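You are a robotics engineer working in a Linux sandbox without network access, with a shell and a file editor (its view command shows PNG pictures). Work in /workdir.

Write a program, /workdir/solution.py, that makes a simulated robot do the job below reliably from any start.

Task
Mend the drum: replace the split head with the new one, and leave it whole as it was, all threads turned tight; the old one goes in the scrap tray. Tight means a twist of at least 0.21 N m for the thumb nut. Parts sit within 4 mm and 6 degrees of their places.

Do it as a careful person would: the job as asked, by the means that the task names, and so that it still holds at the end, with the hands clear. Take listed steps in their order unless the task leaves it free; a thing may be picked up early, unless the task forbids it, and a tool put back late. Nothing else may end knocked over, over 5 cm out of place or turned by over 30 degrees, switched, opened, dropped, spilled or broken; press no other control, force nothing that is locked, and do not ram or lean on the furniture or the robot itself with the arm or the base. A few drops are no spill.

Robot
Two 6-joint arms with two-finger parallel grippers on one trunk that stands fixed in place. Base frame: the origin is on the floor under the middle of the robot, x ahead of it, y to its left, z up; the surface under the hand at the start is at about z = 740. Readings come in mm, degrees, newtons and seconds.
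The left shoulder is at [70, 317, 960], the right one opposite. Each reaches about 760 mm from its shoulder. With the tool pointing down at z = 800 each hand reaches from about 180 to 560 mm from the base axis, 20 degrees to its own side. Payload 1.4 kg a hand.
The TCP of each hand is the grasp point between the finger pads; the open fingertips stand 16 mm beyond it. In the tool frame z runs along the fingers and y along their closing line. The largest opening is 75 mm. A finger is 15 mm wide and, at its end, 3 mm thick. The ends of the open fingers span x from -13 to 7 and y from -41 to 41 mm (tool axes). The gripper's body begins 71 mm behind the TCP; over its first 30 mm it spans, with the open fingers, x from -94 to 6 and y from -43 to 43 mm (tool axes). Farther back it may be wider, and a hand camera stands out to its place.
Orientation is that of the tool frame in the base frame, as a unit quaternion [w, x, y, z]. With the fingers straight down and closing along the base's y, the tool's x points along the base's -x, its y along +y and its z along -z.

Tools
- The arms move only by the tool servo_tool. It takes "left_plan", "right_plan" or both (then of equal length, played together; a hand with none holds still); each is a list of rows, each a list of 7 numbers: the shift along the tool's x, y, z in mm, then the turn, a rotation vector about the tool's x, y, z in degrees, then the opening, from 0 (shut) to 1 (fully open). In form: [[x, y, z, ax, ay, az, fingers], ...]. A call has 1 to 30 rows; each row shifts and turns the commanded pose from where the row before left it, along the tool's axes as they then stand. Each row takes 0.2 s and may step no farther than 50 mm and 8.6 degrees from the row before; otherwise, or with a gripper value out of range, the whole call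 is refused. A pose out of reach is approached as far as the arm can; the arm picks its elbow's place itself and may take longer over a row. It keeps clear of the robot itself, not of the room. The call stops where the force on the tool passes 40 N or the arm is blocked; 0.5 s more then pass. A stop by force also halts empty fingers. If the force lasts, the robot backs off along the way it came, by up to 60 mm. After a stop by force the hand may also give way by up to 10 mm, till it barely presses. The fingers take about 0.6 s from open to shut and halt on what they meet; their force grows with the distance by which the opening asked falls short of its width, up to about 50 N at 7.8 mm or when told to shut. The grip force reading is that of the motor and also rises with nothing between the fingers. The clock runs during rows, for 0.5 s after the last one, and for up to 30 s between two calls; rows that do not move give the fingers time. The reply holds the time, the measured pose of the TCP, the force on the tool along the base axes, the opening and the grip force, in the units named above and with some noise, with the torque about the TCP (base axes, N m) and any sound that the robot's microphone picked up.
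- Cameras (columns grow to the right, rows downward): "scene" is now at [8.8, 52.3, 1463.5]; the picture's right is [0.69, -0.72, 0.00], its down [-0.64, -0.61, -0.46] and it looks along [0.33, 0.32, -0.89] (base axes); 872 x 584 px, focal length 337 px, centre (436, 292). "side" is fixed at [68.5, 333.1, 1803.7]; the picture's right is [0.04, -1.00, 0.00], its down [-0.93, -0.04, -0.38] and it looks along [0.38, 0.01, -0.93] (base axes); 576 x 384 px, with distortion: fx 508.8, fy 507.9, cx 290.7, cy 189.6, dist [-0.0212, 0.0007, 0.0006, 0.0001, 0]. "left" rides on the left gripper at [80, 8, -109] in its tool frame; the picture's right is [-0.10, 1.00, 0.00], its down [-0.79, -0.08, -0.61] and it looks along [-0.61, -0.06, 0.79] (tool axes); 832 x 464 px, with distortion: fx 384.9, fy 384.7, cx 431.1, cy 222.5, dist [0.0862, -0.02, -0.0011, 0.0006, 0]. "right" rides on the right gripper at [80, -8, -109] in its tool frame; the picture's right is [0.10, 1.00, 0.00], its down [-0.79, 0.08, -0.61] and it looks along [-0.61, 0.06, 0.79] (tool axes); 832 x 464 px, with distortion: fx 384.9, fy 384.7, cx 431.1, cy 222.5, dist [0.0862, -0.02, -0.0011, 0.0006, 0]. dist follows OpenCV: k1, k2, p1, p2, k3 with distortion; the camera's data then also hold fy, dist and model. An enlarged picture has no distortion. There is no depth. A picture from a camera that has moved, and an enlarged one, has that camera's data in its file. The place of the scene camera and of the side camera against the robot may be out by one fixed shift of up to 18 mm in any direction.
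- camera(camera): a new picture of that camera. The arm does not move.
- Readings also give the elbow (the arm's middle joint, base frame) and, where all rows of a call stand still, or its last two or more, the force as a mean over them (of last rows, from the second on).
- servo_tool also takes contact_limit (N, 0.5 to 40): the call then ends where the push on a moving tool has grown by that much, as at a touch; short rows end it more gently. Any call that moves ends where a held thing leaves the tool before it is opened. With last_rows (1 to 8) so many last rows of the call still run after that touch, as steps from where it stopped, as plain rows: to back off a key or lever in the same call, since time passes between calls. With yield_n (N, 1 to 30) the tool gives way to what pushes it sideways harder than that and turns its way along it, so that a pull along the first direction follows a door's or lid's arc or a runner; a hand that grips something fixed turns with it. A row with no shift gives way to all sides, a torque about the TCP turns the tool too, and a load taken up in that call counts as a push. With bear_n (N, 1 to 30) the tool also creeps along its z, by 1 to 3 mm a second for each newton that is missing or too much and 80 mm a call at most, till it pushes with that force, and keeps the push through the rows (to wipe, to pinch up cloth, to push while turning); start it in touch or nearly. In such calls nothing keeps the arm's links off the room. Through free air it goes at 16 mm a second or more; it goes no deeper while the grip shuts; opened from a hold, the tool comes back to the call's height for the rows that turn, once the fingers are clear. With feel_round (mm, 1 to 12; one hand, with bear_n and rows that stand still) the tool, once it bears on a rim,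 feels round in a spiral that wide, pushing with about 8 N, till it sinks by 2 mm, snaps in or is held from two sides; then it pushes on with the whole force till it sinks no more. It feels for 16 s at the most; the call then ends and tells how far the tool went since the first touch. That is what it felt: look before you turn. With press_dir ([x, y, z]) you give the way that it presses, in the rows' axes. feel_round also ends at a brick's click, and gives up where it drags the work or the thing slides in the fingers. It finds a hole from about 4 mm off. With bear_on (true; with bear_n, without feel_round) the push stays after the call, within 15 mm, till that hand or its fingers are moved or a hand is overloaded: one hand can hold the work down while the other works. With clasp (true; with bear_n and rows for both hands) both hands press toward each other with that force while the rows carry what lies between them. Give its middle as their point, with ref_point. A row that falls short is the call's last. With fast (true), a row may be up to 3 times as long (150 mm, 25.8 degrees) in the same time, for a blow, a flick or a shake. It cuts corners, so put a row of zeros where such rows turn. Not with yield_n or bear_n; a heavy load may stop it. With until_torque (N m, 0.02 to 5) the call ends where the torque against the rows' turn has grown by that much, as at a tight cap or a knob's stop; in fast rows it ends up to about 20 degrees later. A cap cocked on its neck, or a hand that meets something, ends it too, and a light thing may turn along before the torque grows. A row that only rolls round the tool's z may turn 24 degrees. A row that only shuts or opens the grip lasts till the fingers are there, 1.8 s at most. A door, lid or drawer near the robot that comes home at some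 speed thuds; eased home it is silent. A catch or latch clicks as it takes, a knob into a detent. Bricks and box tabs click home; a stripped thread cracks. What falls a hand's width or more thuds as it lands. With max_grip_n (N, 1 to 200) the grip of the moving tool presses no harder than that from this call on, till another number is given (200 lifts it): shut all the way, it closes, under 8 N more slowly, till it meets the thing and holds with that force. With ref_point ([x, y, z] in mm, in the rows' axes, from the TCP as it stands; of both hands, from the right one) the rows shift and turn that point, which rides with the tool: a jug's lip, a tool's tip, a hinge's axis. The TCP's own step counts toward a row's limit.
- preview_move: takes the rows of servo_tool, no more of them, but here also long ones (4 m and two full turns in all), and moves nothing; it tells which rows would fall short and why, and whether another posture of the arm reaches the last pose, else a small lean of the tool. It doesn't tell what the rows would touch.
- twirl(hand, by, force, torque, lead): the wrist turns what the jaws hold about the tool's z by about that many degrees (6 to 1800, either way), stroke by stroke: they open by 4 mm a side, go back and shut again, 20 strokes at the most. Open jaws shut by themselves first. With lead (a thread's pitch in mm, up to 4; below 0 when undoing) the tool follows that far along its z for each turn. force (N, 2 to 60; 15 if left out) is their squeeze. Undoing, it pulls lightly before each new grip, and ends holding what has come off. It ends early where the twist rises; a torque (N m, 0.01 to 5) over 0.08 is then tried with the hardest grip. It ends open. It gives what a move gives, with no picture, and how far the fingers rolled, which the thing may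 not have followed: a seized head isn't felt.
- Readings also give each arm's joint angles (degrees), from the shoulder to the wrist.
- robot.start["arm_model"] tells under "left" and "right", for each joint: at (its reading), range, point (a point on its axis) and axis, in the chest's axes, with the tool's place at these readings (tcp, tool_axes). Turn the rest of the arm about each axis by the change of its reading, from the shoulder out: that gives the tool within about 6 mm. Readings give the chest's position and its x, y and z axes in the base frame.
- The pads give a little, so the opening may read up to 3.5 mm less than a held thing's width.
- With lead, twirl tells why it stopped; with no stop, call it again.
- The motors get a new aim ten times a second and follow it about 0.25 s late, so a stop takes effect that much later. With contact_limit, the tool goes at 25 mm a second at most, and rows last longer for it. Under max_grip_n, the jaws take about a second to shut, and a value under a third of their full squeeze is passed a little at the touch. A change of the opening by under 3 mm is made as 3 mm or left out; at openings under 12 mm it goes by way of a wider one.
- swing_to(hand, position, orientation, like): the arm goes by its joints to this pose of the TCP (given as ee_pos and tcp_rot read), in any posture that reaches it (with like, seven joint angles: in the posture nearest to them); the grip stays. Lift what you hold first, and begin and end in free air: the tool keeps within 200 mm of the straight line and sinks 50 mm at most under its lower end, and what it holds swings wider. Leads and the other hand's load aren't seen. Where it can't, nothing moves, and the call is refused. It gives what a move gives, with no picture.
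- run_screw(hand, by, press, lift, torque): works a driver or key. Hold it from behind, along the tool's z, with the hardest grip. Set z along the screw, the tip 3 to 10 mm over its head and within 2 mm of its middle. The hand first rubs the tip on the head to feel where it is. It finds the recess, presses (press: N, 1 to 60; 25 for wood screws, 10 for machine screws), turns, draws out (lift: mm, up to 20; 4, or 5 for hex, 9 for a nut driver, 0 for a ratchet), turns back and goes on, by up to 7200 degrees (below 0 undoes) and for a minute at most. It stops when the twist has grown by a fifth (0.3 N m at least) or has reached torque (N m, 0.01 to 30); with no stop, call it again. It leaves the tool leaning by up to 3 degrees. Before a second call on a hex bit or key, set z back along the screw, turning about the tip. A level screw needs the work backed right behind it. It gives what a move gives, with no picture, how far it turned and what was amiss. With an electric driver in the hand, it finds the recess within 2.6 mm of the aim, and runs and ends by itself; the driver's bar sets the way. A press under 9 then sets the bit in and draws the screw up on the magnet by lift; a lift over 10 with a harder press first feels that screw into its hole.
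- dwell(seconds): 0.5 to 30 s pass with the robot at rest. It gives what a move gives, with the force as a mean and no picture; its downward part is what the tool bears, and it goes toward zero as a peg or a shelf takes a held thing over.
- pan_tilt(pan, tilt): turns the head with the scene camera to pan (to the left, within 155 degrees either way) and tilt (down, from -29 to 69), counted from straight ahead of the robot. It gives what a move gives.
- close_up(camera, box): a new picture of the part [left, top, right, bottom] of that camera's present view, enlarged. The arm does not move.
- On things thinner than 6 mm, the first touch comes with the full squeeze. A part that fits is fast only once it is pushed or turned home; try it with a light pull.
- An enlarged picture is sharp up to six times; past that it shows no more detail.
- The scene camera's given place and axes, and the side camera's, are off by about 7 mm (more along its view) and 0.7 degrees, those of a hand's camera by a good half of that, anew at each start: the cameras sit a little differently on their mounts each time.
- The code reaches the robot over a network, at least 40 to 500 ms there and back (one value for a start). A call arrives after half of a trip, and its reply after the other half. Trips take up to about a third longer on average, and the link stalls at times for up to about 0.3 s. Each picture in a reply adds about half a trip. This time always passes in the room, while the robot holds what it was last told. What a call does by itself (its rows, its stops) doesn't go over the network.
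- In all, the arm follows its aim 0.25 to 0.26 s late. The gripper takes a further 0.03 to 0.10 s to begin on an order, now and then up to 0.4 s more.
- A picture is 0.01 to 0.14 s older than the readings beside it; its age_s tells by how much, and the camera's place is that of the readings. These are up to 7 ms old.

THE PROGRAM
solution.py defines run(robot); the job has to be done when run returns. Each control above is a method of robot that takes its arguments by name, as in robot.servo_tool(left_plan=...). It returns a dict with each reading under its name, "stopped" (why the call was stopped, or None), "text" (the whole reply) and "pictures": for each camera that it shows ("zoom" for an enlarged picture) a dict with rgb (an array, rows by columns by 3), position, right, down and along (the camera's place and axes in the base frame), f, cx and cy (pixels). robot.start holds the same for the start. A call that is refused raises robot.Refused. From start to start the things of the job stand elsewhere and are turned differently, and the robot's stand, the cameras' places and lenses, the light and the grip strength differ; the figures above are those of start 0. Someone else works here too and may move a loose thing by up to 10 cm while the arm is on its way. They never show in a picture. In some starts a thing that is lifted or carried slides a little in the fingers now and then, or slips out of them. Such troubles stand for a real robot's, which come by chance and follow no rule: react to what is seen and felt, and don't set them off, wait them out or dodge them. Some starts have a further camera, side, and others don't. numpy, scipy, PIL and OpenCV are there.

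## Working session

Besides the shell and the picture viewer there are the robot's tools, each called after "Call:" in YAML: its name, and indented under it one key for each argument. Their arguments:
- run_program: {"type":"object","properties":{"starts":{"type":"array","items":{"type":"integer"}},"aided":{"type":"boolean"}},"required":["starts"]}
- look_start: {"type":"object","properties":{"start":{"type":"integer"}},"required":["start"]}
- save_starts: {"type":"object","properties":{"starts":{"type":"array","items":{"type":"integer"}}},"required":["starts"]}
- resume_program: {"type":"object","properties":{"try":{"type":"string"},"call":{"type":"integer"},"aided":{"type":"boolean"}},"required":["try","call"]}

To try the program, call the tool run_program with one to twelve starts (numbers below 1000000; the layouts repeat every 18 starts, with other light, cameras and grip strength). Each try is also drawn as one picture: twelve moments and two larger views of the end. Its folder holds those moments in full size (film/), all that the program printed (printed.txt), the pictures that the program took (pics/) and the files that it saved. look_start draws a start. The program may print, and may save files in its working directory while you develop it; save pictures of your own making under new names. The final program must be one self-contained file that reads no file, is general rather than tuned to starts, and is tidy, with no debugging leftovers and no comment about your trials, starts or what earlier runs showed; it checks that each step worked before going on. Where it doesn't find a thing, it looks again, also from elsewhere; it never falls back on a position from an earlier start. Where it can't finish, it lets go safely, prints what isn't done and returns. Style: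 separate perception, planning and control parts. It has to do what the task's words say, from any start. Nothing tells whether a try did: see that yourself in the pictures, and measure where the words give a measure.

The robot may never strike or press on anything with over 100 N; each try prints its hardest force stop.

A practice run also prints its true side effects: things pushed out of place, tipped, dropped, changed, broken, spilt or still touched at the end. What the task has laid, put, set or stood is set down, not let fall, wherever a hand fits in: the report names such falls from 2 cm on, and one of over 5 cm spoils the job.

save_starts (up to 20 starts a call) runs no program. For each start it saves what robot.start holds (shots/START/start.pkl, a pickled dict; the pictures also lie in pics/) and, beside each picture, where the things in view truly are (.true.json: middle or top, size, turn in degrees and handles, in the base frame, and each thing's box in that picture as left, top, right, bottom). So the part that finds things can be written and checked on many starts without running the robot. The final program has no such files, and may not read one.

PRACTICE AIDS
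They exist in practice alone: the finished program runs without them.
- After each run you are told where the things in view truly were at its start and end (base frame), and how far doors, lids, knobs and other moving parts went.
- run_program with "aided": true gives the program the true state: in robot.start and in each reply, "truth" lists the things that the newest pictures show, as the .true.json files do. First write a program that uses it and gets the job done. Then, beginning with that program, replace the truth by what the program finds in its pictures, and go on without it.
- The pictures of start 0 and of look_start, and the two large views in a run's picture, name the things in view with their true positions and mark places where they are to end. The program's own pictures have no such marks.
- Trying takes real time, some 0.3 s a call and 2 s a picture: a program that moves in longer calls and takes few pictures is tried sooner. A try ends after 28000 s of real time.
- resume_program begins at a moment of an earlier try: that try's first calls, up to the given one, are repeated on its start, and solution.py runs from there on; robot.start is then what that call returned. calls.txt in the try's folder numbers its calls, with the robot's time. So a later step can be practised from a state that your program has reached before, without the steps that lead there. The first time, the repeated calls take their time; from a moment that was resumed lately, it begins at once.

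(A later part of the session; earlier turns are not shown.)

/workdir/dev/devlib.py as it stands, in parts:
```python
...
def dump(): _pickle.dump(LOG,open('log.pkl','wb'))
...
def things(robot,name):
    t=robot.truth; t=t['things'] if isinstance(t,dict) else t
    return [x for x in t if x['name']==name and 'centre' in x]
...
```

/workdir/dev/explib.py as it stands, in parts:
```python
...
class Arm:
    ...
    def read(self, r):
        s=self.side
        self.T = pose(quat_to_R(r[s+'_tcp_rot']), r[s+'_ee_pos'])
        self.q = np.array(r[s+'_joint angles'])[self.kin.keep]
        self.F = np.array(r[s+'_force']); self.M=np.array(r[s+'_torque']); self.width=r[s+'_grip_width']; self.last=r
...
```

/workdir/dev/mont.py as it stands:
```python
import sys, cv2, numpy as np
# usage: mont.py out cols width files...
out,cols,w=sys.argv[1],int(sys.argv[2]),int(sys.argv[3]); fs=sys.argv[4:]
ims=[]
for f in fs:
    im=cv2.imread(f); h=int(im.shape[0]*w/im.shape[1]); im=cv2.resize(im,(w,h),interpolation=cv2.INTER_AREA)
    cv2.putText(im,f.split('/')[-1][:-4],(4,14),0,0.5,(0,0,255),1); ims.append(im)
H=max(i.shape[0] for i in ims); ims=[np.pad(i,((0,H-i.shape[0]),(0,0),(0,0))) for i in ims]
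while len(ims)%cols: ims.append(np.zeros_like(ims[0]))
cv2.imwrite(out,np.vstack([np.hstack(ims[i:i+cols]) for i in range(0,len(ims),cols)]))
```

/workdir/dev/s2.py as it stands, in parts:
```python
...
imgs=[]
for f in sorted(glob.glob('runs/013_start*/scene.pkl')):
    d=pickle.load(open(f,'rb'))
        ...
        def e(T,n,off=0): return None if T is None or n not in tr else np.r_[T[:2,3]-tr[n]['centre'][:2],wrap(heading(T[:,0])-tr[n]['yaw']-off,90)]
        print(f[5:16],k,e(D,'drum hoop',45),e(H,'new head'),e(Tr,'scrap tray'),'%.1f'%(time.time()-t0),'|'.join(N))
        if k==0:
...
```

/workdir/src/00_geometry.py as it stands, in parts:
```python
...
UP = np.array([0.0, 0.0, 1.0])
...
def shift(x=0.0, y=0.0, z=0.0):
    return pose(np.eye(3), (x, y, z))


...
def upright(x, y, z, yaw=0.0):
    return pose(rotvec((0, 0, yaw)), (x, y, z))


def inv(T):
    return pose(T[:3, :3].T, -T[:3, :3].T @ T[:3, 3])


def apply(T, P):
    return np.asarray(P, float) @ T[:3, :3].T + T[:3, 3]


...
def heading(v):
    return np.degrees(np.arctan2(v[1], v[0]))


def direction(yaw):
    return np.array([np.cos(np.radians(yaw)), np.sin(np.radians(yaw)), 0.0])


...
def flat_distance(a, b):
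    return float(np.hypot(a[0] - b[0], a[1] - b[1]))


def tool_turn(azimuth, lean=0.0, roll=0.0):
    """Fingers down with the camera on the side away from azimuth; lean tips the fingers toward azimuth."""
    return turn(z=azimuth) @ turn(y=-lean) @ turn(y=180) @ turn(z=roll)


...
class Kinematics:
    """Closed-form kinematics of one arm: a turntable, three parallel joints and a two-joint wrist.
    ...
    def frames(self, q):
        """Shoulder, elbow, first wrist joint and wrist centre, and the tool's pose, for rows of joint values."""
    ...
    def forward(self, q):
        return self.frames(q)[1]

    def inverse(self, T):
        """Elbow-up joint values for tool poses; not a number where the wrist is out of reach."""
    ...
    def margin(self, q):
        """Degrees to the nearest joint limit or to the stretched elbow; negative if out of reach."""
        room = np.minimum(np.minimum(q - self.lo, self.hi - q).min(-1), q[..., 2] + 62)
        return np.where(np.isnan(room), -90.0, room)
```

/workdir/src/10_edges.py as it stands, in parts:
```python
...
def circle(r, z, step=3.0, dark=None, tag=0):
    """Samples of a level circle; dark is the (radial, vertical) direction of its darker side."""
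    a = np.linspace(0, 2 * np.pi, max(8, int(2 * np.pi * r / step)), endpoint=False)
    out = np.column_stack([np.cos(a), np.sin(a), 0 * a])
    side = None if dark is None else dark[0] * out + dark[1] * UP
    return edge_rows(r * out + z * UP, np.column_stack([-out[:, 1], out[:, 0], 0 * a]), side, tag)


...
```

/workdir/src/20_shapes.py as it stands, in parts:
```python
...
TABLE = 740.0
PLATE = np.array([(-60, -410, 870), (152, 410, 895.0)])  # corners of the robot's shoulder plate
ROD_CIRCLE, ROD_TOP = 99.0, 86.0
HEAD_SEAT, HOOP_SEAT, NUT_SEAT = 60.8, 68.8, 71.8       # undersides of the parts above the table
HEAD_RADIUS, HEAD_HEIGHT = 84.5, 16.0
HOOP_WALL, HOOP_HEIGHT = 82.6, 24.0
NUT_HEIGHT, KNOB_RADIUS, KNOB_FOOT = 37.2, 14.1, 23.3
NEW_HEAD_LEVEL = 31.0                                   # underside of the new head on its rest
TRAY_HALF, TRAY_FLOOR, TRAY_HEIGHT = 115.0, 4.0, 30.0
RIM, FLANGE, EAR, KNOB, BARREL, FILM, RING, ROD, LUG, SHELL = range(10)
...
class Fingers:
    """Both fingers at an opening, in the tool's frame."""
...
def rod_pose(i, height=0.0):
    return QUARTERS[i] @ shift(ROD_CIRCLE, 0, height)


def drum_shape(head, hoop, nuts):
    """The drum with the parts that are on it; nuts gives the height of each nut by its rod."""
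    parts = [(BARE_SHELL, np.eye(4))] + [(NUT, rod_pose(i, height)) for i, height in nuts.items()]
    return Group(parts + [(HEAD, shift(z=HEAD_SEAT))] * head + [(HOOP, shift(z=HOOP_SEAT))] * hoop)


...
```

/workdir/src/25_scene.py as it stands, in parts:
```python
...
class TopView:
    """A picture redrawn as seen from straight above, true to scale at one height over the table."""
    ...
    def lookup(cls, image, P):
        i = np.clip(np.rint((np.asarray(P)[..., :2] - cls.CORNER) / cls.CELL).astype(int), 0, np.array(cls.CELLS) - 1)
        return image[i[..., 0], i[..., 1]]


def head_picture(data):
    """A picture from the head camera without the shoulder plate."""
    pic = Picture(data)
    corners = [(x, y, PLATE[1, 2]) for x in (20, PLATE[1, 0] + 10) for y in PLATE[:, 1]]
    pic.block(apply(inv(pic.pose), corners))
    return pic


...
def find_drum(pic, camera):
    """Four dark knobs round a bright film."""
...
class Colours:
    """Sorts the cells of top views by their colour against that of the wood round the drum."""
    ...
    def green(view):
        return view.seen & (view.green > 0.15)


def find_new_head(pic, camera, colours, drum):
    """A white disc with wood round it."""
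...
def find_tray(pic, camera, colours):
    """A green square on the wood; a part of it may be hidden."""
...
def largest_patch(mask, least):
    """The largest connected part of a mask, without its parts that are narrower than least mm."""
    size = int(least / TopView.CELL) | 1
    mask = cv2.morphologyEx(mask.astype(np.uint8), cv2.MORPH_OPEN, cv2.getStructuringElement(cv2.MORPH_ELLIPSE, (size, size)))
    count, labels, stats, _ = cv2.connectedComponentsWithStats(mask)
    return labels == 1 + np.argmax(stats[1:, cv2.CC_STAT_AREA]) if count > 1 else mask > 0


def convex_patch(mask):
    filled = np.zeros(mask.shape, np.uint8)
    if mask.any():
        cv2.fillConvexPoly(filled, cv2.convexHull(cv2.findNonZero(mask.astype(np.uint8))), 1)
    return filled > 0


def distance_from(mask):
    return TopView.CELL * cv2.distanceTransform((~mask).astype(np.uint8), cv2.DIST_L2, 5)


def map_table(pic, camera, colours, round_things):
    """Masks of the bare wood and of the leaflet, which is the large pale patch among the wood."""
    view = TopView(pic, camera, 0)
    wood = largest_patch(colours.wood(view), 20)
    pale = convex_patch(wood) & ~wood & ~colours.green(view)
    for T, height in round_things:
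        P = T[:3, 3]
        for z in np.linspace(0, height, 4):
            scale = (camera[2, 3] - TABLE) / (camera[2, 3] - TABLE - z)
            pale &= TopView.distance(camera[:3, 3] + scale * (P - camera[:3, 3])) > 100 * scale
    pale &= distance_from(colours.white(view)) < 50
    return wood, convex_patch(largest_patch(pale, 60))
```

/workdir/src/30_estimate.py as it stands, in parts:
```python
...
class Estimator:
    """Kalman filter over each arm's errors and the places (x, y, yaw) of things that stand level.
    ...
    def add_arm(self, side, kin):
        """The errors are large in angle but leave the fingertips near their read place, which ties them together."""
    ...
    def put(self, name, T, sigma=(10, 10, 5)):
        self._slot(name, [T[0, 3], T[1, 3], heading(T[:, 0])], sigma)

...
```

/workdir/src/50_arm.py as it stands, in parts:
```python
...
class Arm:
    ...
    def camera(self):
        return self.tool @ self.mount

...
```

```bash
cd /workdir && cat > src/40_world.py <<'EOF'


# ======================================================================================
# Planning: what stands where, and how far an arm keeps from it
# ======================================================================================

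class World:
    """All that is known of the table and the parts. Things that stand on the table are kept by name."""

    def __init__(self):
        self.estimator = Estimator()
        self.wood = self.leaflet = None                     # top views of the room to the edge of each
        self.map_shift = np.zeros(3)
        self.nuts = dict.fromkeys(range(4), NUT_SEAT)       # height of the nut on each rod
        self.hoop_on = self.head_on = True
        self.standing = {}                                  # name: (radius, height)

    def place(self, name, height=0.0):
        return self.estimator.place(name, height)

    def rod(self, i, height=0.0):
        return (self.place("drum") @ rod_pose(i, height))[:3, 3]

    def drum(self):
        return drum_shape(self.head_on, self.hoop_on, self.nuts)

    def cylinders(self):
        """(name, foot, radius, height) of upright cylinders that hold the round things."""
        top = HOOP_SEAT + HOOP_HEIGHT if self.hoop_on else HEAD_SEAT + HEAD_HEIGHT
        middle = self.place("drum")[:3, 3]
        out = [("drum", middle, HEAD_RADIUS, top)]
        for i in range(4):
            out += [("lugs", self.rod(i), 13, NUT_SEAT if self.hoop_on else 46), (f"rod {i}", self.rod(i), 3, ROD_TOP)]
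            if i in self.nuts:
                out.append((f"rod {i}", self.rod(i), KNOB_RADIUS, self.nuts[i] + NUT_HEIGHT))
        return out + [(name, self.place(name)[:3, 3], *size) for name, size in self.standing.items()]

    def clearance(self, balls, ignore=()):
        """The gap between each ball (x, y, z, radius) and the nearest obstacle."""
        def prism(side, top, bottom=-np.inf):
            over = np.maximum(z - top, bottom - z)
            return np.hypot(np.maximum(side, 0), np.maximum(over, 0)) + np.minimum(np.maximum(side, over), 0)

        P, z = balls[..., :3], balls[..., 2]
        gap = prism(np.maximum(P[..., 0] - PLATE[1, 0], np.abs(P[..., 1]) - PLATE[1, 1]), PLATE[1, 2], PLATE[0, 2]) - 8
        gap = np.minimum(gap, prism(np.hypot(P[..., 0], P[..., 1]) - 90, 1600))
        if "table" not in ignore:
            gap = np.minimum(gap, z - TABLE)
        if self.leaflet is not None:
            gap = np.minimum(gap, prism(TopView.lookup(self.leaflet, P - self.map_shift), TABLE + LEAFLET_HEIGHT) - 15)
        if "tray" in self.estimator.slots and "tray" not in ignore:
            wall = np.abs(np.abs(apply(inv(self.place("tray")), P)[..., :2]).max(-1) - TRAY_HALF + 2.5) - 2.5
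            gap = np.minimum(gap, prism(wall, TABLE + TRAY_HEIGHT))
        for name, foot, radius, height in self.cylinders() if "drum" in self.estimator.slots else []:
            if name not in ignore:
                gap = np.minimum(gap, prism(np.hypot(P[..., 0] - foot[0], P[..., 1] - foot[1]) - radius, TABLE + height))
        return gap - balls[..., 3]


def hand_balls(width):
    """Balls (x, y, z, radius) in the tool's frame that stand for the fingers, the gripper and its camera."""
    levels, backs, thick = np.array(Fingers.SECTIONS)[::-1].T
    balls = []
    for z in (16, 8, 0, -11, -24, -36, -48, -62):
        back = np.interp(z, levels, backs)
        balls += [(x, s * (width / 2 + np.interp(z, levels, thick)), z, 0)
                  for x in np.linspace(back, 6, int((6 - back) / 16) + 2) for s in (-1, 1)]
    balls += [(x, y, z, 0) for x in (-94, -44, 6) for y in (-44, 0, 44) for z in (-71, -101)]
    return np.array(balls + [(-44, 0, -125, 38), (-44, 0, -160, 38), (30, 0, -135, 18), (80, 0, -112, 31)], float)


def rim_balls(T, radius, heights):
    P = np.vstack([circle(radius, z, 25)[:, :3] for z in heights])
    return np.column_stack([apply(T, P), np.zeros(len(P))])


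class Reach:
    """Which poses one arm can take and how clear of everything it then is."""

    def __init__(self, world, side, kin):
        self.world, self.side, self.kin = world, side, kin
        self.load = np.zeros((0, 4))                        # balls of a held thing in the tool's frame
        self.other_arm = np.zeros((0, 4))

    def joints(self, T):
        return self.world.estimator.joints(self.side, T)

    def tool(self, q):
        return self.world.estimator.tool(self.side, q)

    def balls(self, q, width, load=None):
        """Balls in the base frame for the hand, its load and the forearm, at rows of joint values."""
        T = self.tool(q)
        hand = np.vstack([hand_balls(width), self.load if load is None else load])
        _, elbow, first, wrist = self.kin.frames(q)[0]
        links = np.stack([wrist, first, (2 * first + elbow) / 3, (first + 2 * elbow) / 3, elbow], -2)
        P = np.concatenate([hand[:, :3] @ np.swapaxes(T[..., :3, :3], -1, -2) + T[..., None, :3, 3], links], -2)
        radii = np.broadcast_to(np.r_[hand[:, 3], 44, 44, 40, 40, 45], P.shape[:-1])
        return np.concatenate([P, radii[..., None]], -1)

    def room(self, q, width, ignore=(), load=None, margin=3.0):
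        """Least gap for each row of joint values; far below zero where they are out of reach."""
        q = np.asarray(q)
        gaps = np.full(q.shape[:-1], -999.0)
        ok = self.kin.margin(q) > margin
        if ok.any():
            balls = self.balls(q[ok], width, load)
            gap = self.world.clearance(balls, ignore)
            for x in self.other_arm:
                gap = np.minimum(gap, np.linalg.norm(balls[..., :3] - x[:3], axis=-1) - balls[..., 3] - x[3])
            gaps[ok] = gap.min(-1)
        return gaps

    def route(self, start, goal, width, gap=20.0):
        """Joint values to pass through on a clear way from start to goal."""
        def lifted(q, rise):
            T = self.kin.forward(q)
            inward = -direction(heading(T[:3, 3] - self.kin.base))
            for pull in (0, 40, 80, 140, -40, -80):
                high = self.kin.inverse(shift(*(rise * UP + pull * inward)) @ T)
                if self.kin.margin(high) > 2:
                    return [high]
            return []

        def shortfall(stops):
            """How far the way comes too near; at its two ends it may be as near as they are."""
            q = np.vstack([np.linspace(a, b, int(np.abs(b - a).max() / 3) + 6) for a, b in zip(stops[:-1], stops[1:])])
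            run = np.r_[0, np.cumsum(np.linalg.norm(np.diff(self.kin.forward(q)[:, :3, 3], axis=0), axis=1))]
            room = self.room(q, width, margin=-20)
            need = np.minimum(np.minimum(room[0] - 3 + 0.2 * run, room[-1] - 3 + 0.2 * (run[-1] - run)), gap)
            return max((need - room).max(), 0)

        rises = (0, 40, 90, 160)
        ways = [[start, *(lifted(start, a) if a else []), *(lifted(goal, b) if b else []), goal]
                for a, b in sorted(((a, b) for a in rises for b in rises), key=sum)]
        halfway = np.r_[(start[0] + goal[0]) / 2, PARKED[1:]]
        ways += [[start, *lifted(start, 90), *via, *lifted(goal, 90), goal]
                 for via in ([halfway], [np.r_[start[0], PARKED[1:]], np.r_[goal[0], PARKED[1:]]])]
        costs = []
        for stops in ways:
            costs.append(shortfall(stops))
            if costs[-1] == 0:
                break
        note('   route', len(costs), np.round(min(costs), 1))  #DBG
        return ways[int(np.argmin(costs))][1:]
EOF
cat > src/45_plans.py <<'EOF'


# ======================================================================================
# Planning: grips, strokes and parking places
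# ======================================================================================

PINCH = np.array([-1.0, 0.0, 10.0])     # where the pads take a small thing, in the tool's frame
KNOB_GRIP = 32.7                        # height of that point over a nut's foot
NUT_CLEAR = 42.0                        # opening at which the fingers pass round a knob


def nut_grip(foot, azimuth, lean):
    return shift(*(foot + KNOB_GRIP * UP)) @ tool_turn(azimuth, lean) @ shift(*-PINCH)


class Strokes:
    """How a nut is turned: by which arm, at what lean of the hand, and between which azimuths."""

    def __init__(self, side, lean, lo, hi):
        self.side, self.lean, self.lo, self.hi = side, lean, lo, hi
        self.middle, self.span = (lo + hi) / 2, hi - lo


def plan_strokes(world, reaches, i):
    """The longest stroke on the nut of one rod, with a hand as upright as can be."""
    options = []
    for reach in reaches:
        azimuths = heading(world.rod(i) - reach.kin.base) + np.arange(-105, 106, 5.0)
        for lean in (0, 8, 16, 24, 32, -10):
            ok = np.ones(len(azimuths), bool)
            for height, slack in ((NUT_SEAT, 0), (NUT_SEAT, 12), (NUT_SEAT + 20, 0)):
                foot = world.rod(i, height) + slack * direction(azimuths.mean())
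                q = reach.joints(np.array([nut_grip(foot, a, lean) for a in azimuths]))
                ok &= reach.room(q, NUT_CLEAR, [f"rod {i}"], margin=5) > 1.5
            ends = np.flatnonzero(np.diff(np.r_[0, ok, 0])).reshape(-1, 2)
            options += [Strokes(reach.side, lean, azimuths[a], azimuths[b - 1]) for a, b in ends if b - a > 5]
    return max(options, key=lambda s: s.span - 1.5 * abs(s.lean), default=None)
EOF
sed -i 's/^TRAY_HALF, TRAY_FLOOR, TRAY_HEIGHT = 115.0, 4.0, 30.0/&\nLEAFLET_HEIGHT = 270.0/' src/20_shapes.py
cat > dev/off.py <<'EOF'
import pickle,sys,glob,time,os
def note(*a): pass
exec(''.join(open(f).read() for f in sorted(glob.glob('/workdir/src/*.py'))))
np.set_printoptions(precision=1, suppress=True, linewidth=220)
START=pickle.load(open('/workdir/shots/0/start.pkl','rb'))
def maps():
    if os.path.exists('/workdir/dev/maps.pkl'): return pickle.load(open('/workdir/dev/maps.pkl','rb'))
    out={}
    for f in sorted(glob.glob('/workdir/runs/01[34]_start*/scene.pkl')):
        data,t=pickle.load(open(f,'rb'))[0]; t=t['things'] if isinstance(t,dict) else t
        pic=head_picture(data); D=find_drum(pic,pic.pose); col=Colours(pic,pic.pose,D); H=find_new_head(pic,pic.pose,col,D); Tr=find_tray(pic,pic.pose,col)
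        w,l=map_table(pic,pic.pose,col,[(D,95),(H,47)]); c=[x for x in t if x['name']=='drum hoop'][0]['centre']
        out[int(f.split('start')[1].split('/')[0])%18]=(D,H,Tr,w,l,np.r_[np.array(c[:2])-D[:2,3],0])
    pickle.dump(out,open('/workdir/dev/maps.pkl','wb')); return out
def make(k):
    D,H,Tr,w,l,s=maps()[k]; W=World(); W.map_shift=s; W.wood=distance_from(~w); W.leaflet=distance_from(l)
    R=[]
    for side in ('left','right'):
        kin=Kinematics(START,side); W.estimator.add_arm(side,kin); R.append(Reach(W,side,kin))
    for n,T in (('drum',D),('new head',H),('tray',Tr)): W.estimator.put(n,shift(*s)@T)
    W.standing['new head']=(HEAD_RADIUS,47)
    return W,R
EOF
cat > dev/p1.py <<'EOF'
exec(open('/workdir/dev/off.py').read())
print(len(maps()))
k=Kinematics(START,'left'); print(k.inverse(shift(*(k.base+225*direction(75)+[0,0,80]))@tool_turn(75,20)),k.tool[:3,3],k.links)
for k in (0,1,2,4,5,6,17):
    W,R=make(k); t=time.time()
    print(k,W.place('drum')[:2,3],[(s.side[0],s.lean,int(s.span),int(flat_distance(W.rod(i),R[s.side=='right'].kin.base))) for i in range(4) for s in [plan_strokes(W,R,i)]],'%.1f'%(time.time()-t))
EOF
python3 dev/p1.py
```

```text
Traceback (most recent call last):
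  File "/workdir/dev/p1.py", line 2, in <module>
    print(len(maps()))
              ~~~~^^
  File "<string>", line 12, in maps
  File "<string>", line 755, in map_table
TypeError: 'NoneType' object is not subscriptable
```

```bash
cd /workdir && sed -i "s#runs/013_start\*#runs/014_start*#; s/w,l=map_table(pic,pic.pose,col,\[(D,95),(H,47)\])/w,l=map_table(pic,pic.pose,col,[(D,95)]+[(H,47)]*(H is not None))/" dev/s2.py && python3 dev/s2.py 1 | cut -c1-170; python3 dev/mont.py view/b.png 4 480 runs/014_start*/pics/008_scene.png
```

```text
014_start26 0 [-6.   8.1 -0.2] [-10.3   4.6 -25. ] [-8.8  9.1 -0.8] 1.7 drum 0.56 [0.4 0.3]|head 0.61 [1.  0.7 0.6]|tray 0.55 [0.9]
014_start27 0 [ 2.2 -8.5 -0.4] [  1.1 -10.5 -41. ] [-3.9 -9.1 -0.6] 1.3 drum 0.55 [0.4]|head 0.56 [1.  0.6 0.4]|tray 0.54 [0.8]
014_start28 0 [-5.8  2.6 -0.1] [ -9.2  -0.5 -24. ] [-8.9  8.2 -0.6] 1.2 drum 0.55 [0.4 0.3]|head 0.58 [1.  0.8 0.5]|tray 0.63 [0.7]
014_start29 0 [-7.6  2.3  0.2] None [-5.9 -1.3  0.8] 1.4 drum 0.52 [0.3 0.3 0.2]|head 0.0 []|tray 0.67 [0.5]
014_start31 0 [ 6.7 -3.4  0. ] [  6.9  -2.5 -40. ] [ 6.1 -7.3  0.4] 1.6 drum 0.6 [0.4 0.4]|head 0.57 [1.  0.8 0.5]|tray 0.68 [0.7]
014_start32 0 [0.8 5.2 0.8] [-3.   3.7 26. ] None 1.5 drum 0.51 [0.3 0.3]|head 0.53 [1.  0.8 0.6]|tray 0.56 [1.]
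014_start33 0 [3.  3.3 0.4] [-2.2  3.8 37. ] [4.9 0.3 0.4] 1.6 drum 0.61 [0.4 0.2]|head 0.59 [1.  0.6 0.5]|tray 0.6 [0.8]
014_start34 0 [-18.2 -11.9   0.2] [-24.9 -13.6 -22. ] [-17.4 -13.2   0.2] 1.3 drum 0.55 [0.4]|head 0.53 [1.  0.6 0.5]|tray 0.58 [1.]<string>:746: RuntimeWarning: overflow encountered in multiply
```

View /workdir/view/a.png

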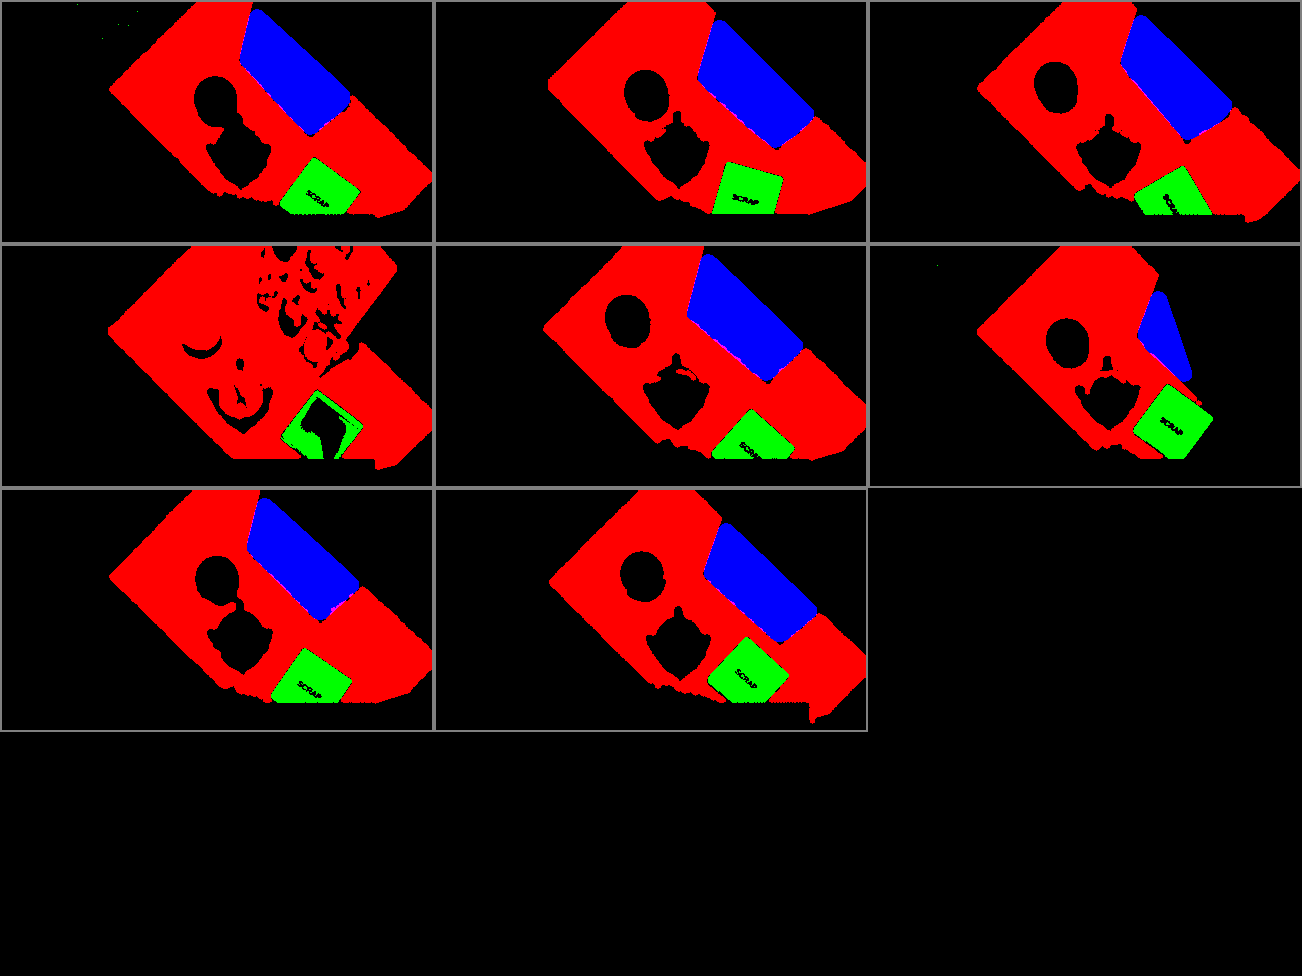

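View /workdir/view/b.png

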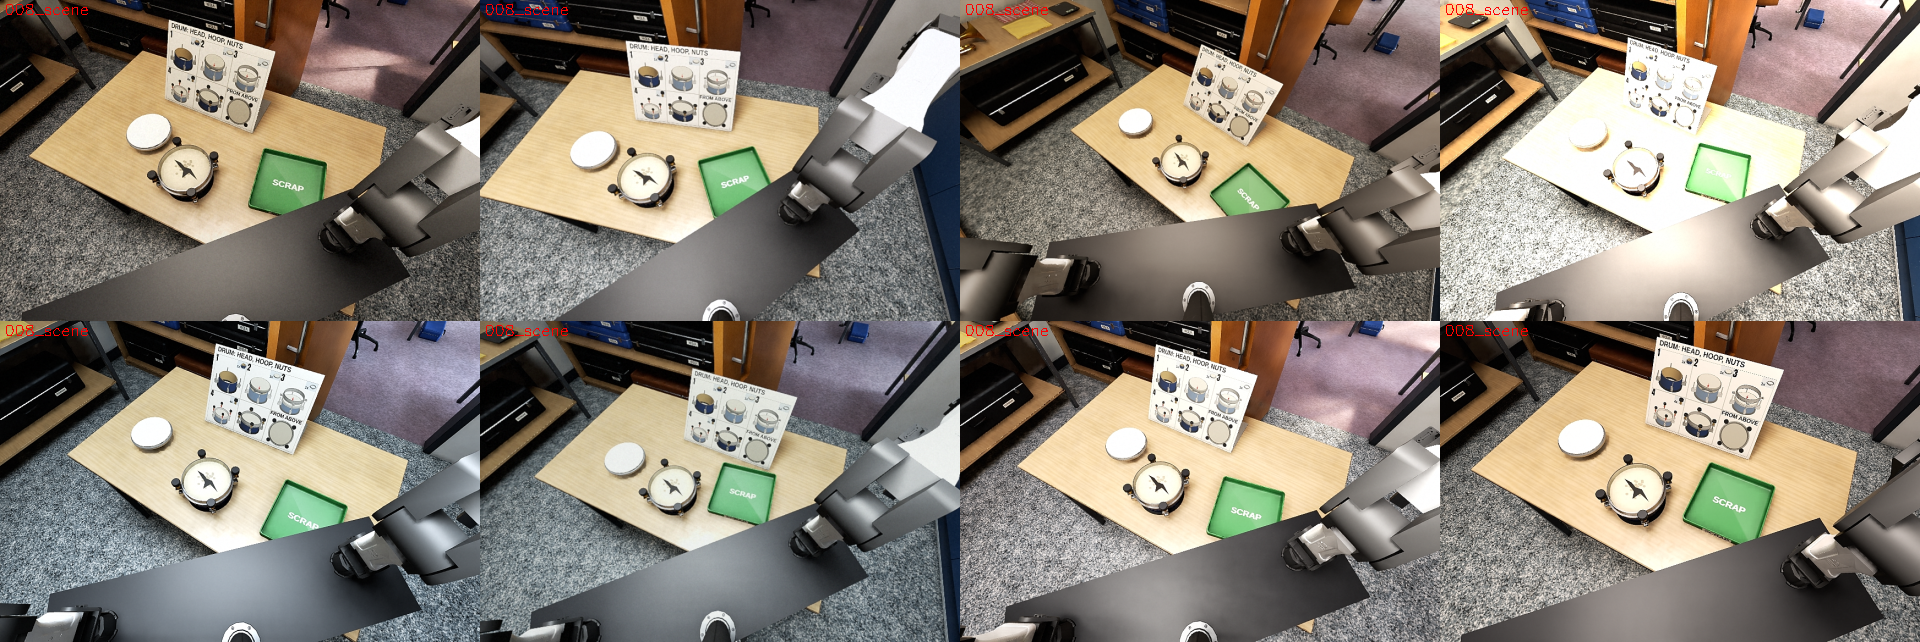

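```bash
cd /workdir && ls runs/014_start29/pics/*.png && python3 dev/mont.py view/b.png 3 640 runs/014_start29/pics/*.png
```

```text
runs/014_start29/pics/000_left.png
runs/014_start29/pics/000_right.png
runs/014_start29/pics/000_scene.png
runs/014_start29/pics/000_side.png
runs/014_start29/pics/008_scene.png
runs/014_start29/pics/010_scene.png
runs/014_start29/pics/012_scene.png
```

View /workdir/view/b.png

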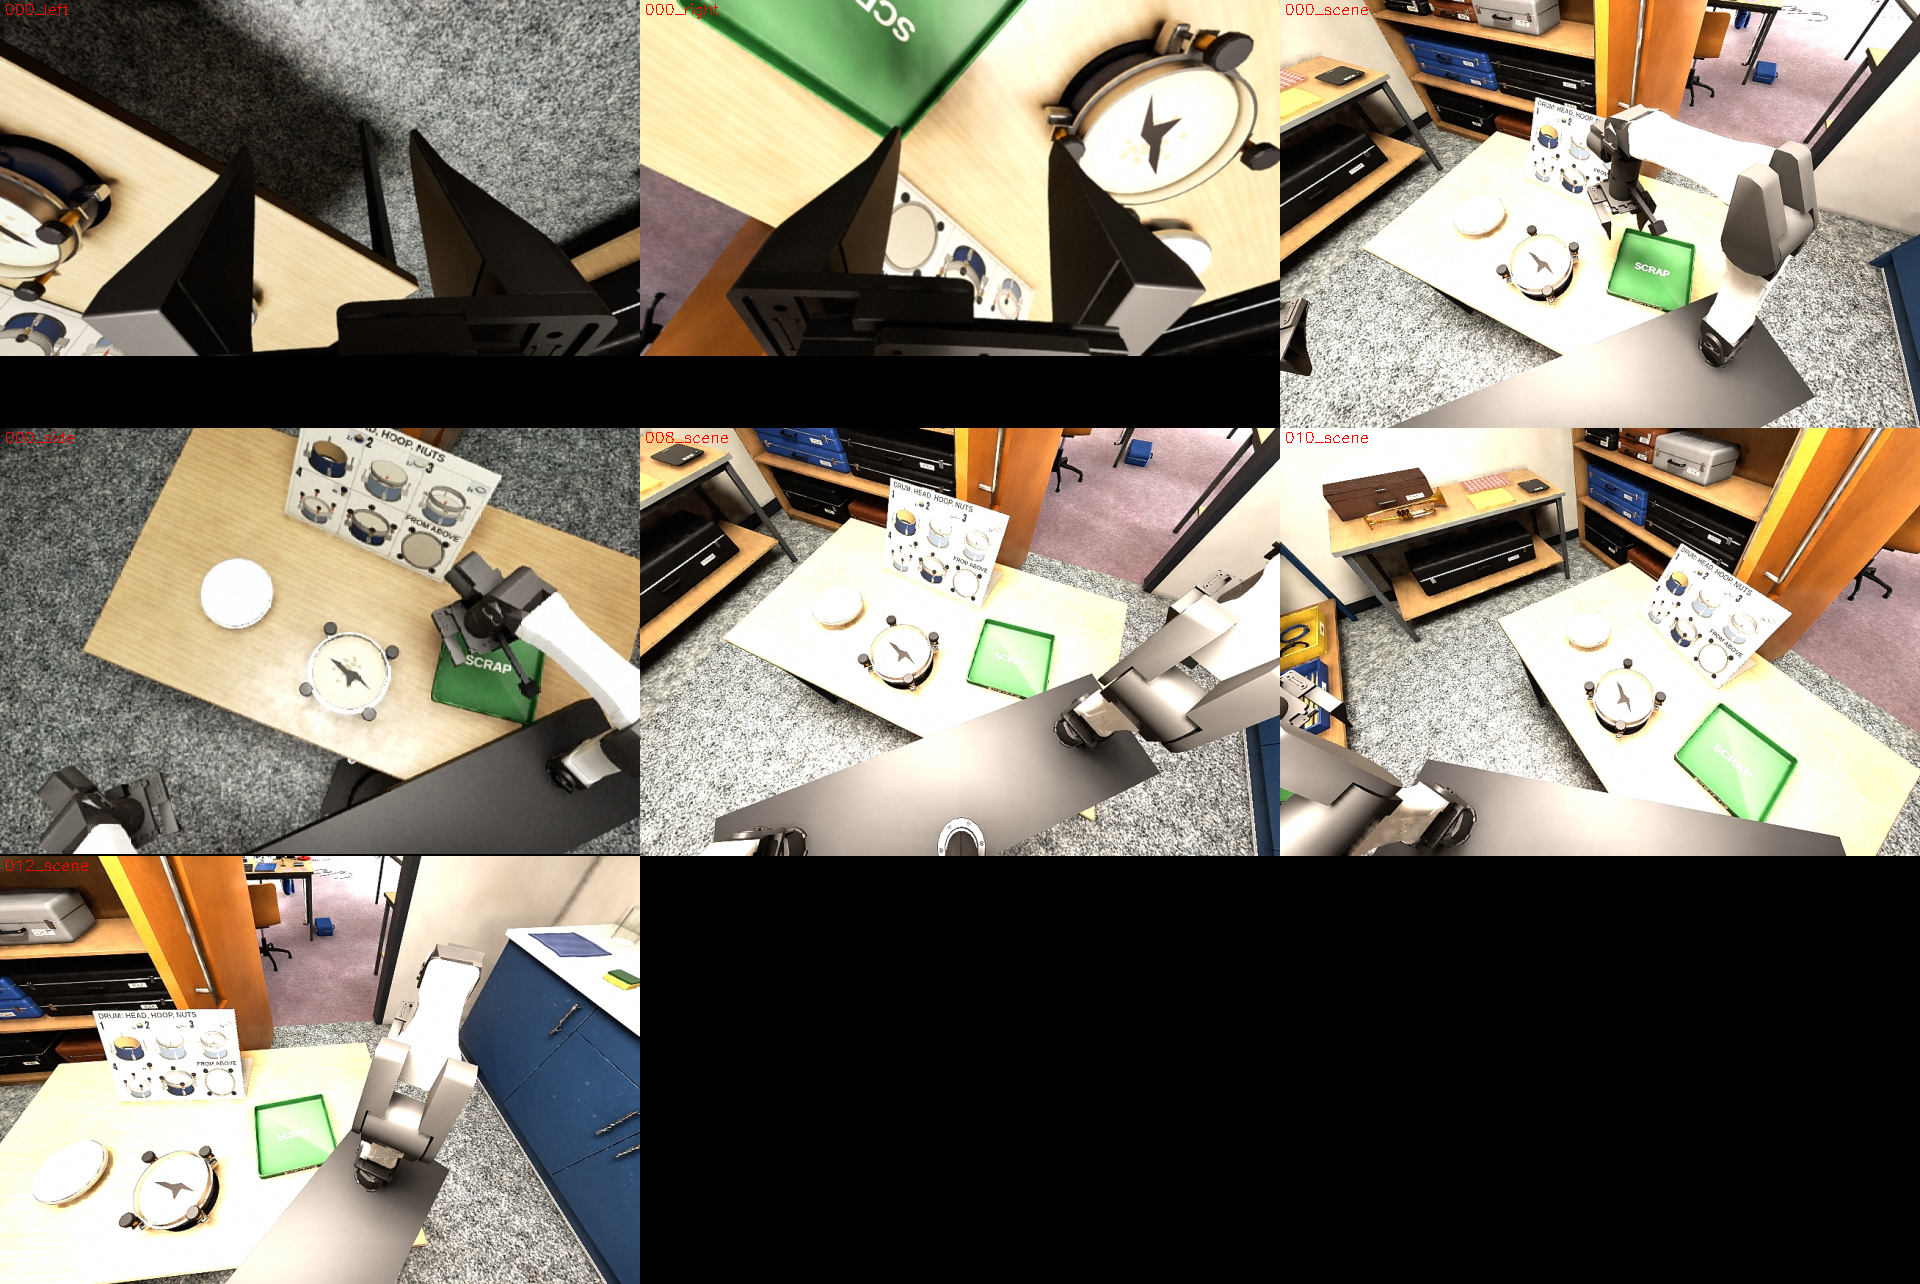

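Call:
save_starts:
  starts: [100,101,102,103,104,105,106,107,108,109,110,111,112,113,114,115,116,117,118,119]

```text
shots/100: start.pkl, pics/000_scene.true.json, pics/000_right.true.json, pics/000_left.true.json, pics/000_side.true.json
shots/101: start.pkl, pics/000_scene.true.json, pics/000_right.true.json, pics/000_left.true.json, pics/000_side.true.json
shots/102: start.pkl, pics/000_scene.true.json, pics/000_right.true.json, pics/000_left.true.json, pics/000_side.true.json
shots/103: start.pkl, pics/000_scene.true.json, pics/000_right.true.json, pics/000_left.true.json, pics/000_side.true.json
shots/104: start.pkl, pics/000_scene.true.json, pics/000_right.true.json, pics/000_left.true.json, pics/000_side.true.json
shots/105: start.pkl, pics/000_scene.true.json, pics/000_right.true.json, pics/000_left.true.json, pics/000_side.true.json
shots/106: start.pkl, pics/000_scene.true.json, pics/000_right.true.json, pics/000_left.true.json, pics/000_side.true.json
shots/107: start.pkl, pics/000_scene.true.json, pics/000_right.true.json, pics/000_left.true.json, pics/000_side.true.json
shots/108: start.pkl, pics/000_scene.true.json, pics/000_right.true.json, pics/000_left.true.json, pics/000_side.true.json
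shots/109: start.pkl, pics/000_scene.true.json, pics/000_right.true.json, pics/000_left.true.json, pics/000_side.true.json
shots/110: start.pkl, pics/000_scene.true.json, pics/000_right.true.json, pics/000_left.true.json, pics/000_side.true.json
shots/111: start.pkl, pics/000_scene.true.json, pics/000_right.true.json, pics/000_left.true.json, pics/000_side.true.json
shots/112: start.pkl, pics/000_scene.true.json, pics/000_right.true.json, pics/000_left.true.json, pics/000_side.true.json
shots/113: start.pkl, pics/000_scene.true.json, pics/000_right.true.json, pics/000_left.true.json, pics/000_side.true.json
shots/114: start.pkl, pics/000_scene.true.json, pics/000_right.true.json, pics/000_left.true.json, pics/000_side.true.json
shots/115: start.pkl, pics/000_scene.true.json, pics/000_right.true.json, pics/000_left.true.json, pics/000_side.true.json
shots/116: start.pkl, pics/000_scene.true.json, pics/000_right.true.json, pics/000_left.true.json, pics/000_side.true.json
shots/117: start.pkl, pics/000_scene.true.json, pics/000_right.true.json, pics/000_left.true.json, pics/000_side.true.json
shots/118: start.pkl, pics/000_scene.true.json, pics/000_right.true.json, pics/000_left.true.json, pics/000_side.true.json
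shots/119: start.pkl, pics/000_scene.true.json, pics/000_right.true.json, pics/000_left.true.json, pics/000_side.true.json
```

```bash
cd /workdir && python3 - <<'EOF'
import pickle,cv2,numpy as np
ims=[];hs=[]
for k in list(range(18))+list(range(100,120)):
    d=pickle.load(open(f'shots/{k}/start.pkl','rb'))['pictures']
    a=cv2.resize(d['scene']['rgb'],(200,134),interpolation=cv2.INTER_AREA); b=cv2.resize(d['right']['rgb'],(200,112),interpolation=cv2.INTER_AREA)
    im=np.vstack([a,b])[...,::-1].copy(); cv2.putText(im,str(k)+('s' if 'side' in d else ''),(2,14),0,.5,(0,0,255),2); ims.append(im)
ims+=[ims[0]*0]*2
cv2.imwrite('view/b.png',np.vstack([np.hstack(ims[i:i+10]) for i in range(0,40,10)]))
EOF
```

```text
(no output)
```

View /workdir/view/b.png

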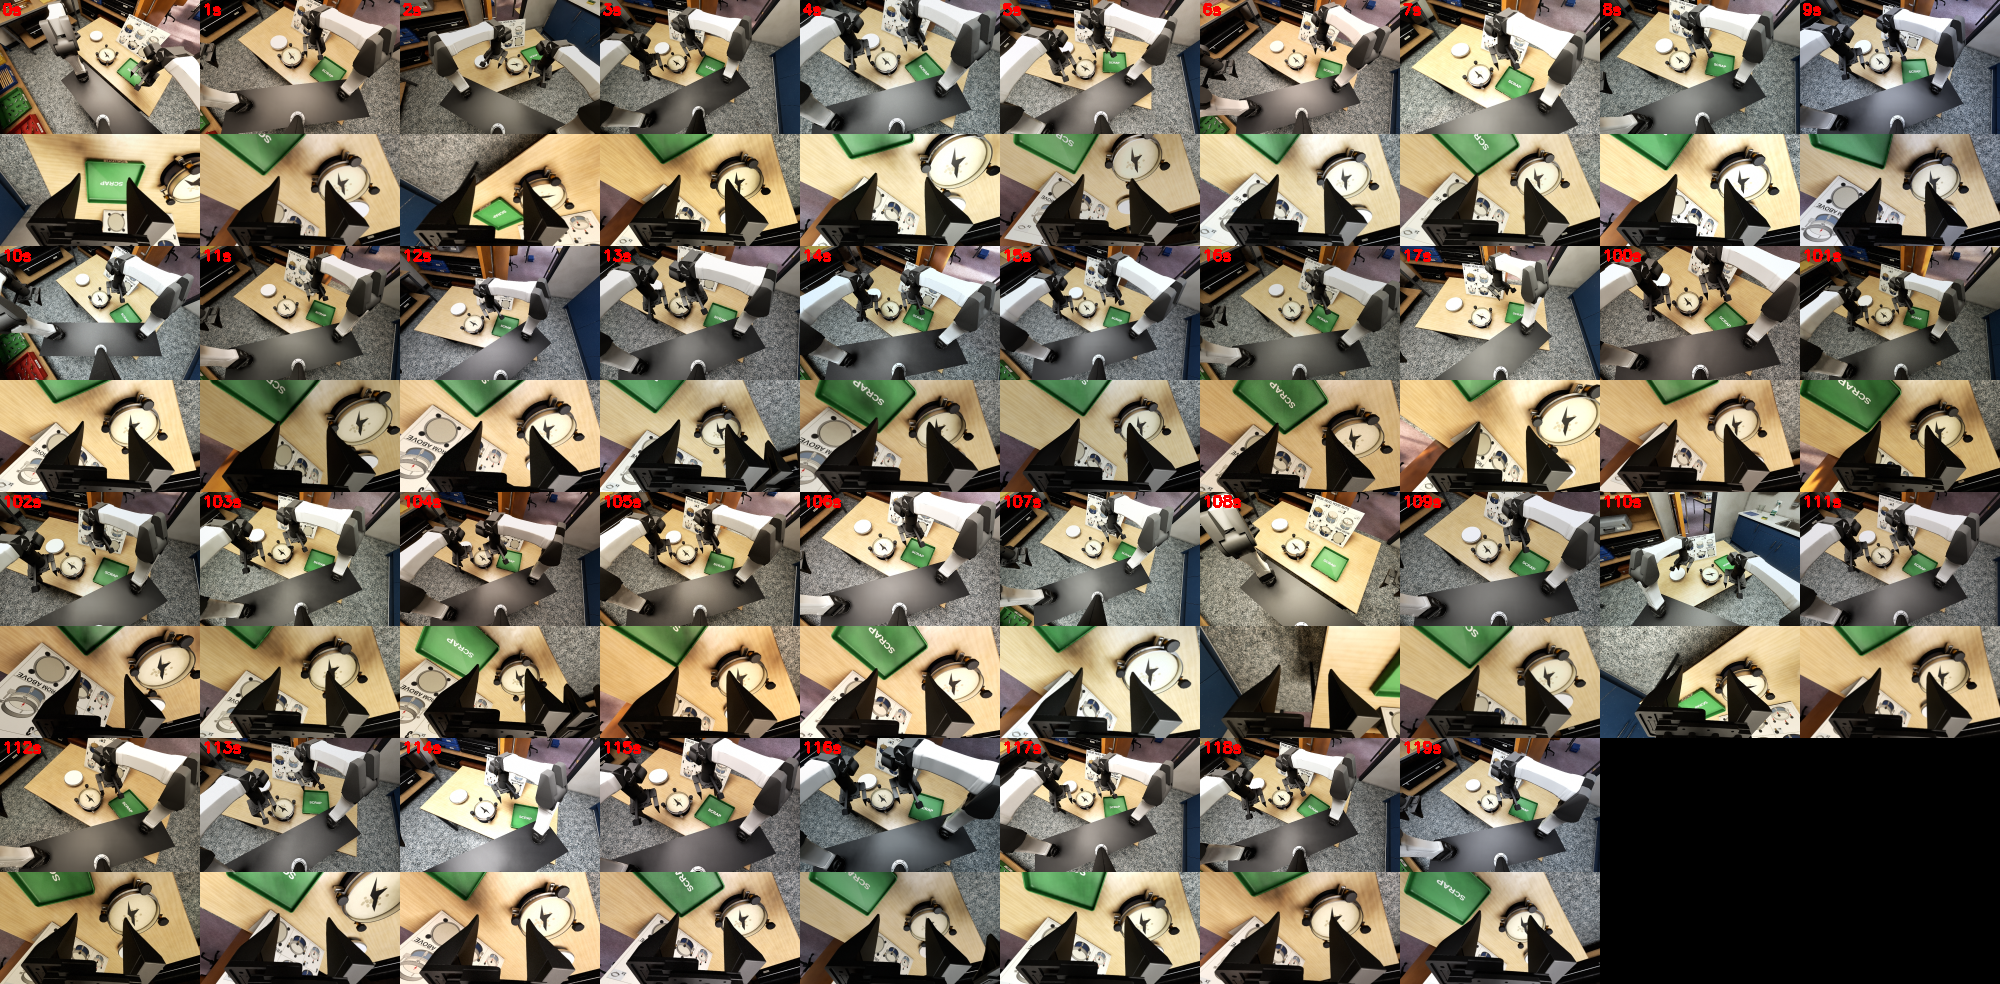

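```bash
cd /workdir && python3 - <<'EOF'
s=open('src/25_scene.py').read()
s=s.replace('''    wood = largest_patch(colours.wood(view), 20)
    pale = convex_patch(wood) & ~wood & ~colours.green(view)
''','''    table = largest_patch(distance_from(colours.green(view)) < 12 | colours.wood(view), 20)
    wood, pale = table & colours.wood(view), convex_patch(table) & ~table
'''.replace("distance_from(colours.green(view)) < 12 |","(distance_from(colours.green(view)) < 12) |"))
s=s.replace("return TopView.CELL * cv2.distanceTransform((~mask).astype(np.uint8), cv2.DIST_L2, 5)","return TopView.CELL * np.minimum(cv2.distanceTransform((~mask).astype(np.uint8), cv2.DIST_L2, 5), 500)")
open('src/25_scene.py','w').write(s)
s=open('dev/off.py').read()
s=s.replace("        w,l=map_table","        if H is None: H=upright(686,167,771); continue\n        w,l=map_table")
open('dev/off.py','w').write(s)
EOF
python3 dev/p1.py
```

```text
17
[ 75.  -17.3  15.3  72.1   0.    0. ] [166.2   0.  -43.9] [array([20., -0.,  0.]), array([ -0.,   0., 264.]), array([245. ,   0. ,  60.1]), array([74.1, -0. ,  0. ])]
0 [390. 350.] [('l', 0, 210, 417), ('l', 0, 210, 286), ('l', 0, 210, 260), ('l', 0, 210, 400)] 0.5
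1 [417.   7.] [('l', 32, 120, 542), ('l', 0, 210, 406), ('l', 0, 210, 390), ('r', 0, 210, 413)] 0.5
2 [488.  64.] [('l', 0, 210, 449), ('l', 0, 210, 405), ('r', 16, 150, 504), ('l', 32, 70, 577)] 0.4
4 [382. -28.] [('r', 16, 160, 501), ('l', 0, 210, 395), ('l', 0, 210, 396), ('r', 0, 210, 365)] 0.6
5 [346. -64.] [('l', 0, 210, 390), ('l', 0, 210, 409), ('r', 0, 210, 316), ('r', 0, 210, 451)] 0.6
6 [417. -64.] [('r', 24, 140, 513), ('l', 0, 210, 444), ('l', 0, 210, 446), ('r', 0, 210, 382)] 0.5
17 [382. -99.] [('r', 8, 210, 466), ('l', 0, 210, 440), ('r', 0, 210, 300), ('r', 0, 210, 338)] 0.6
```

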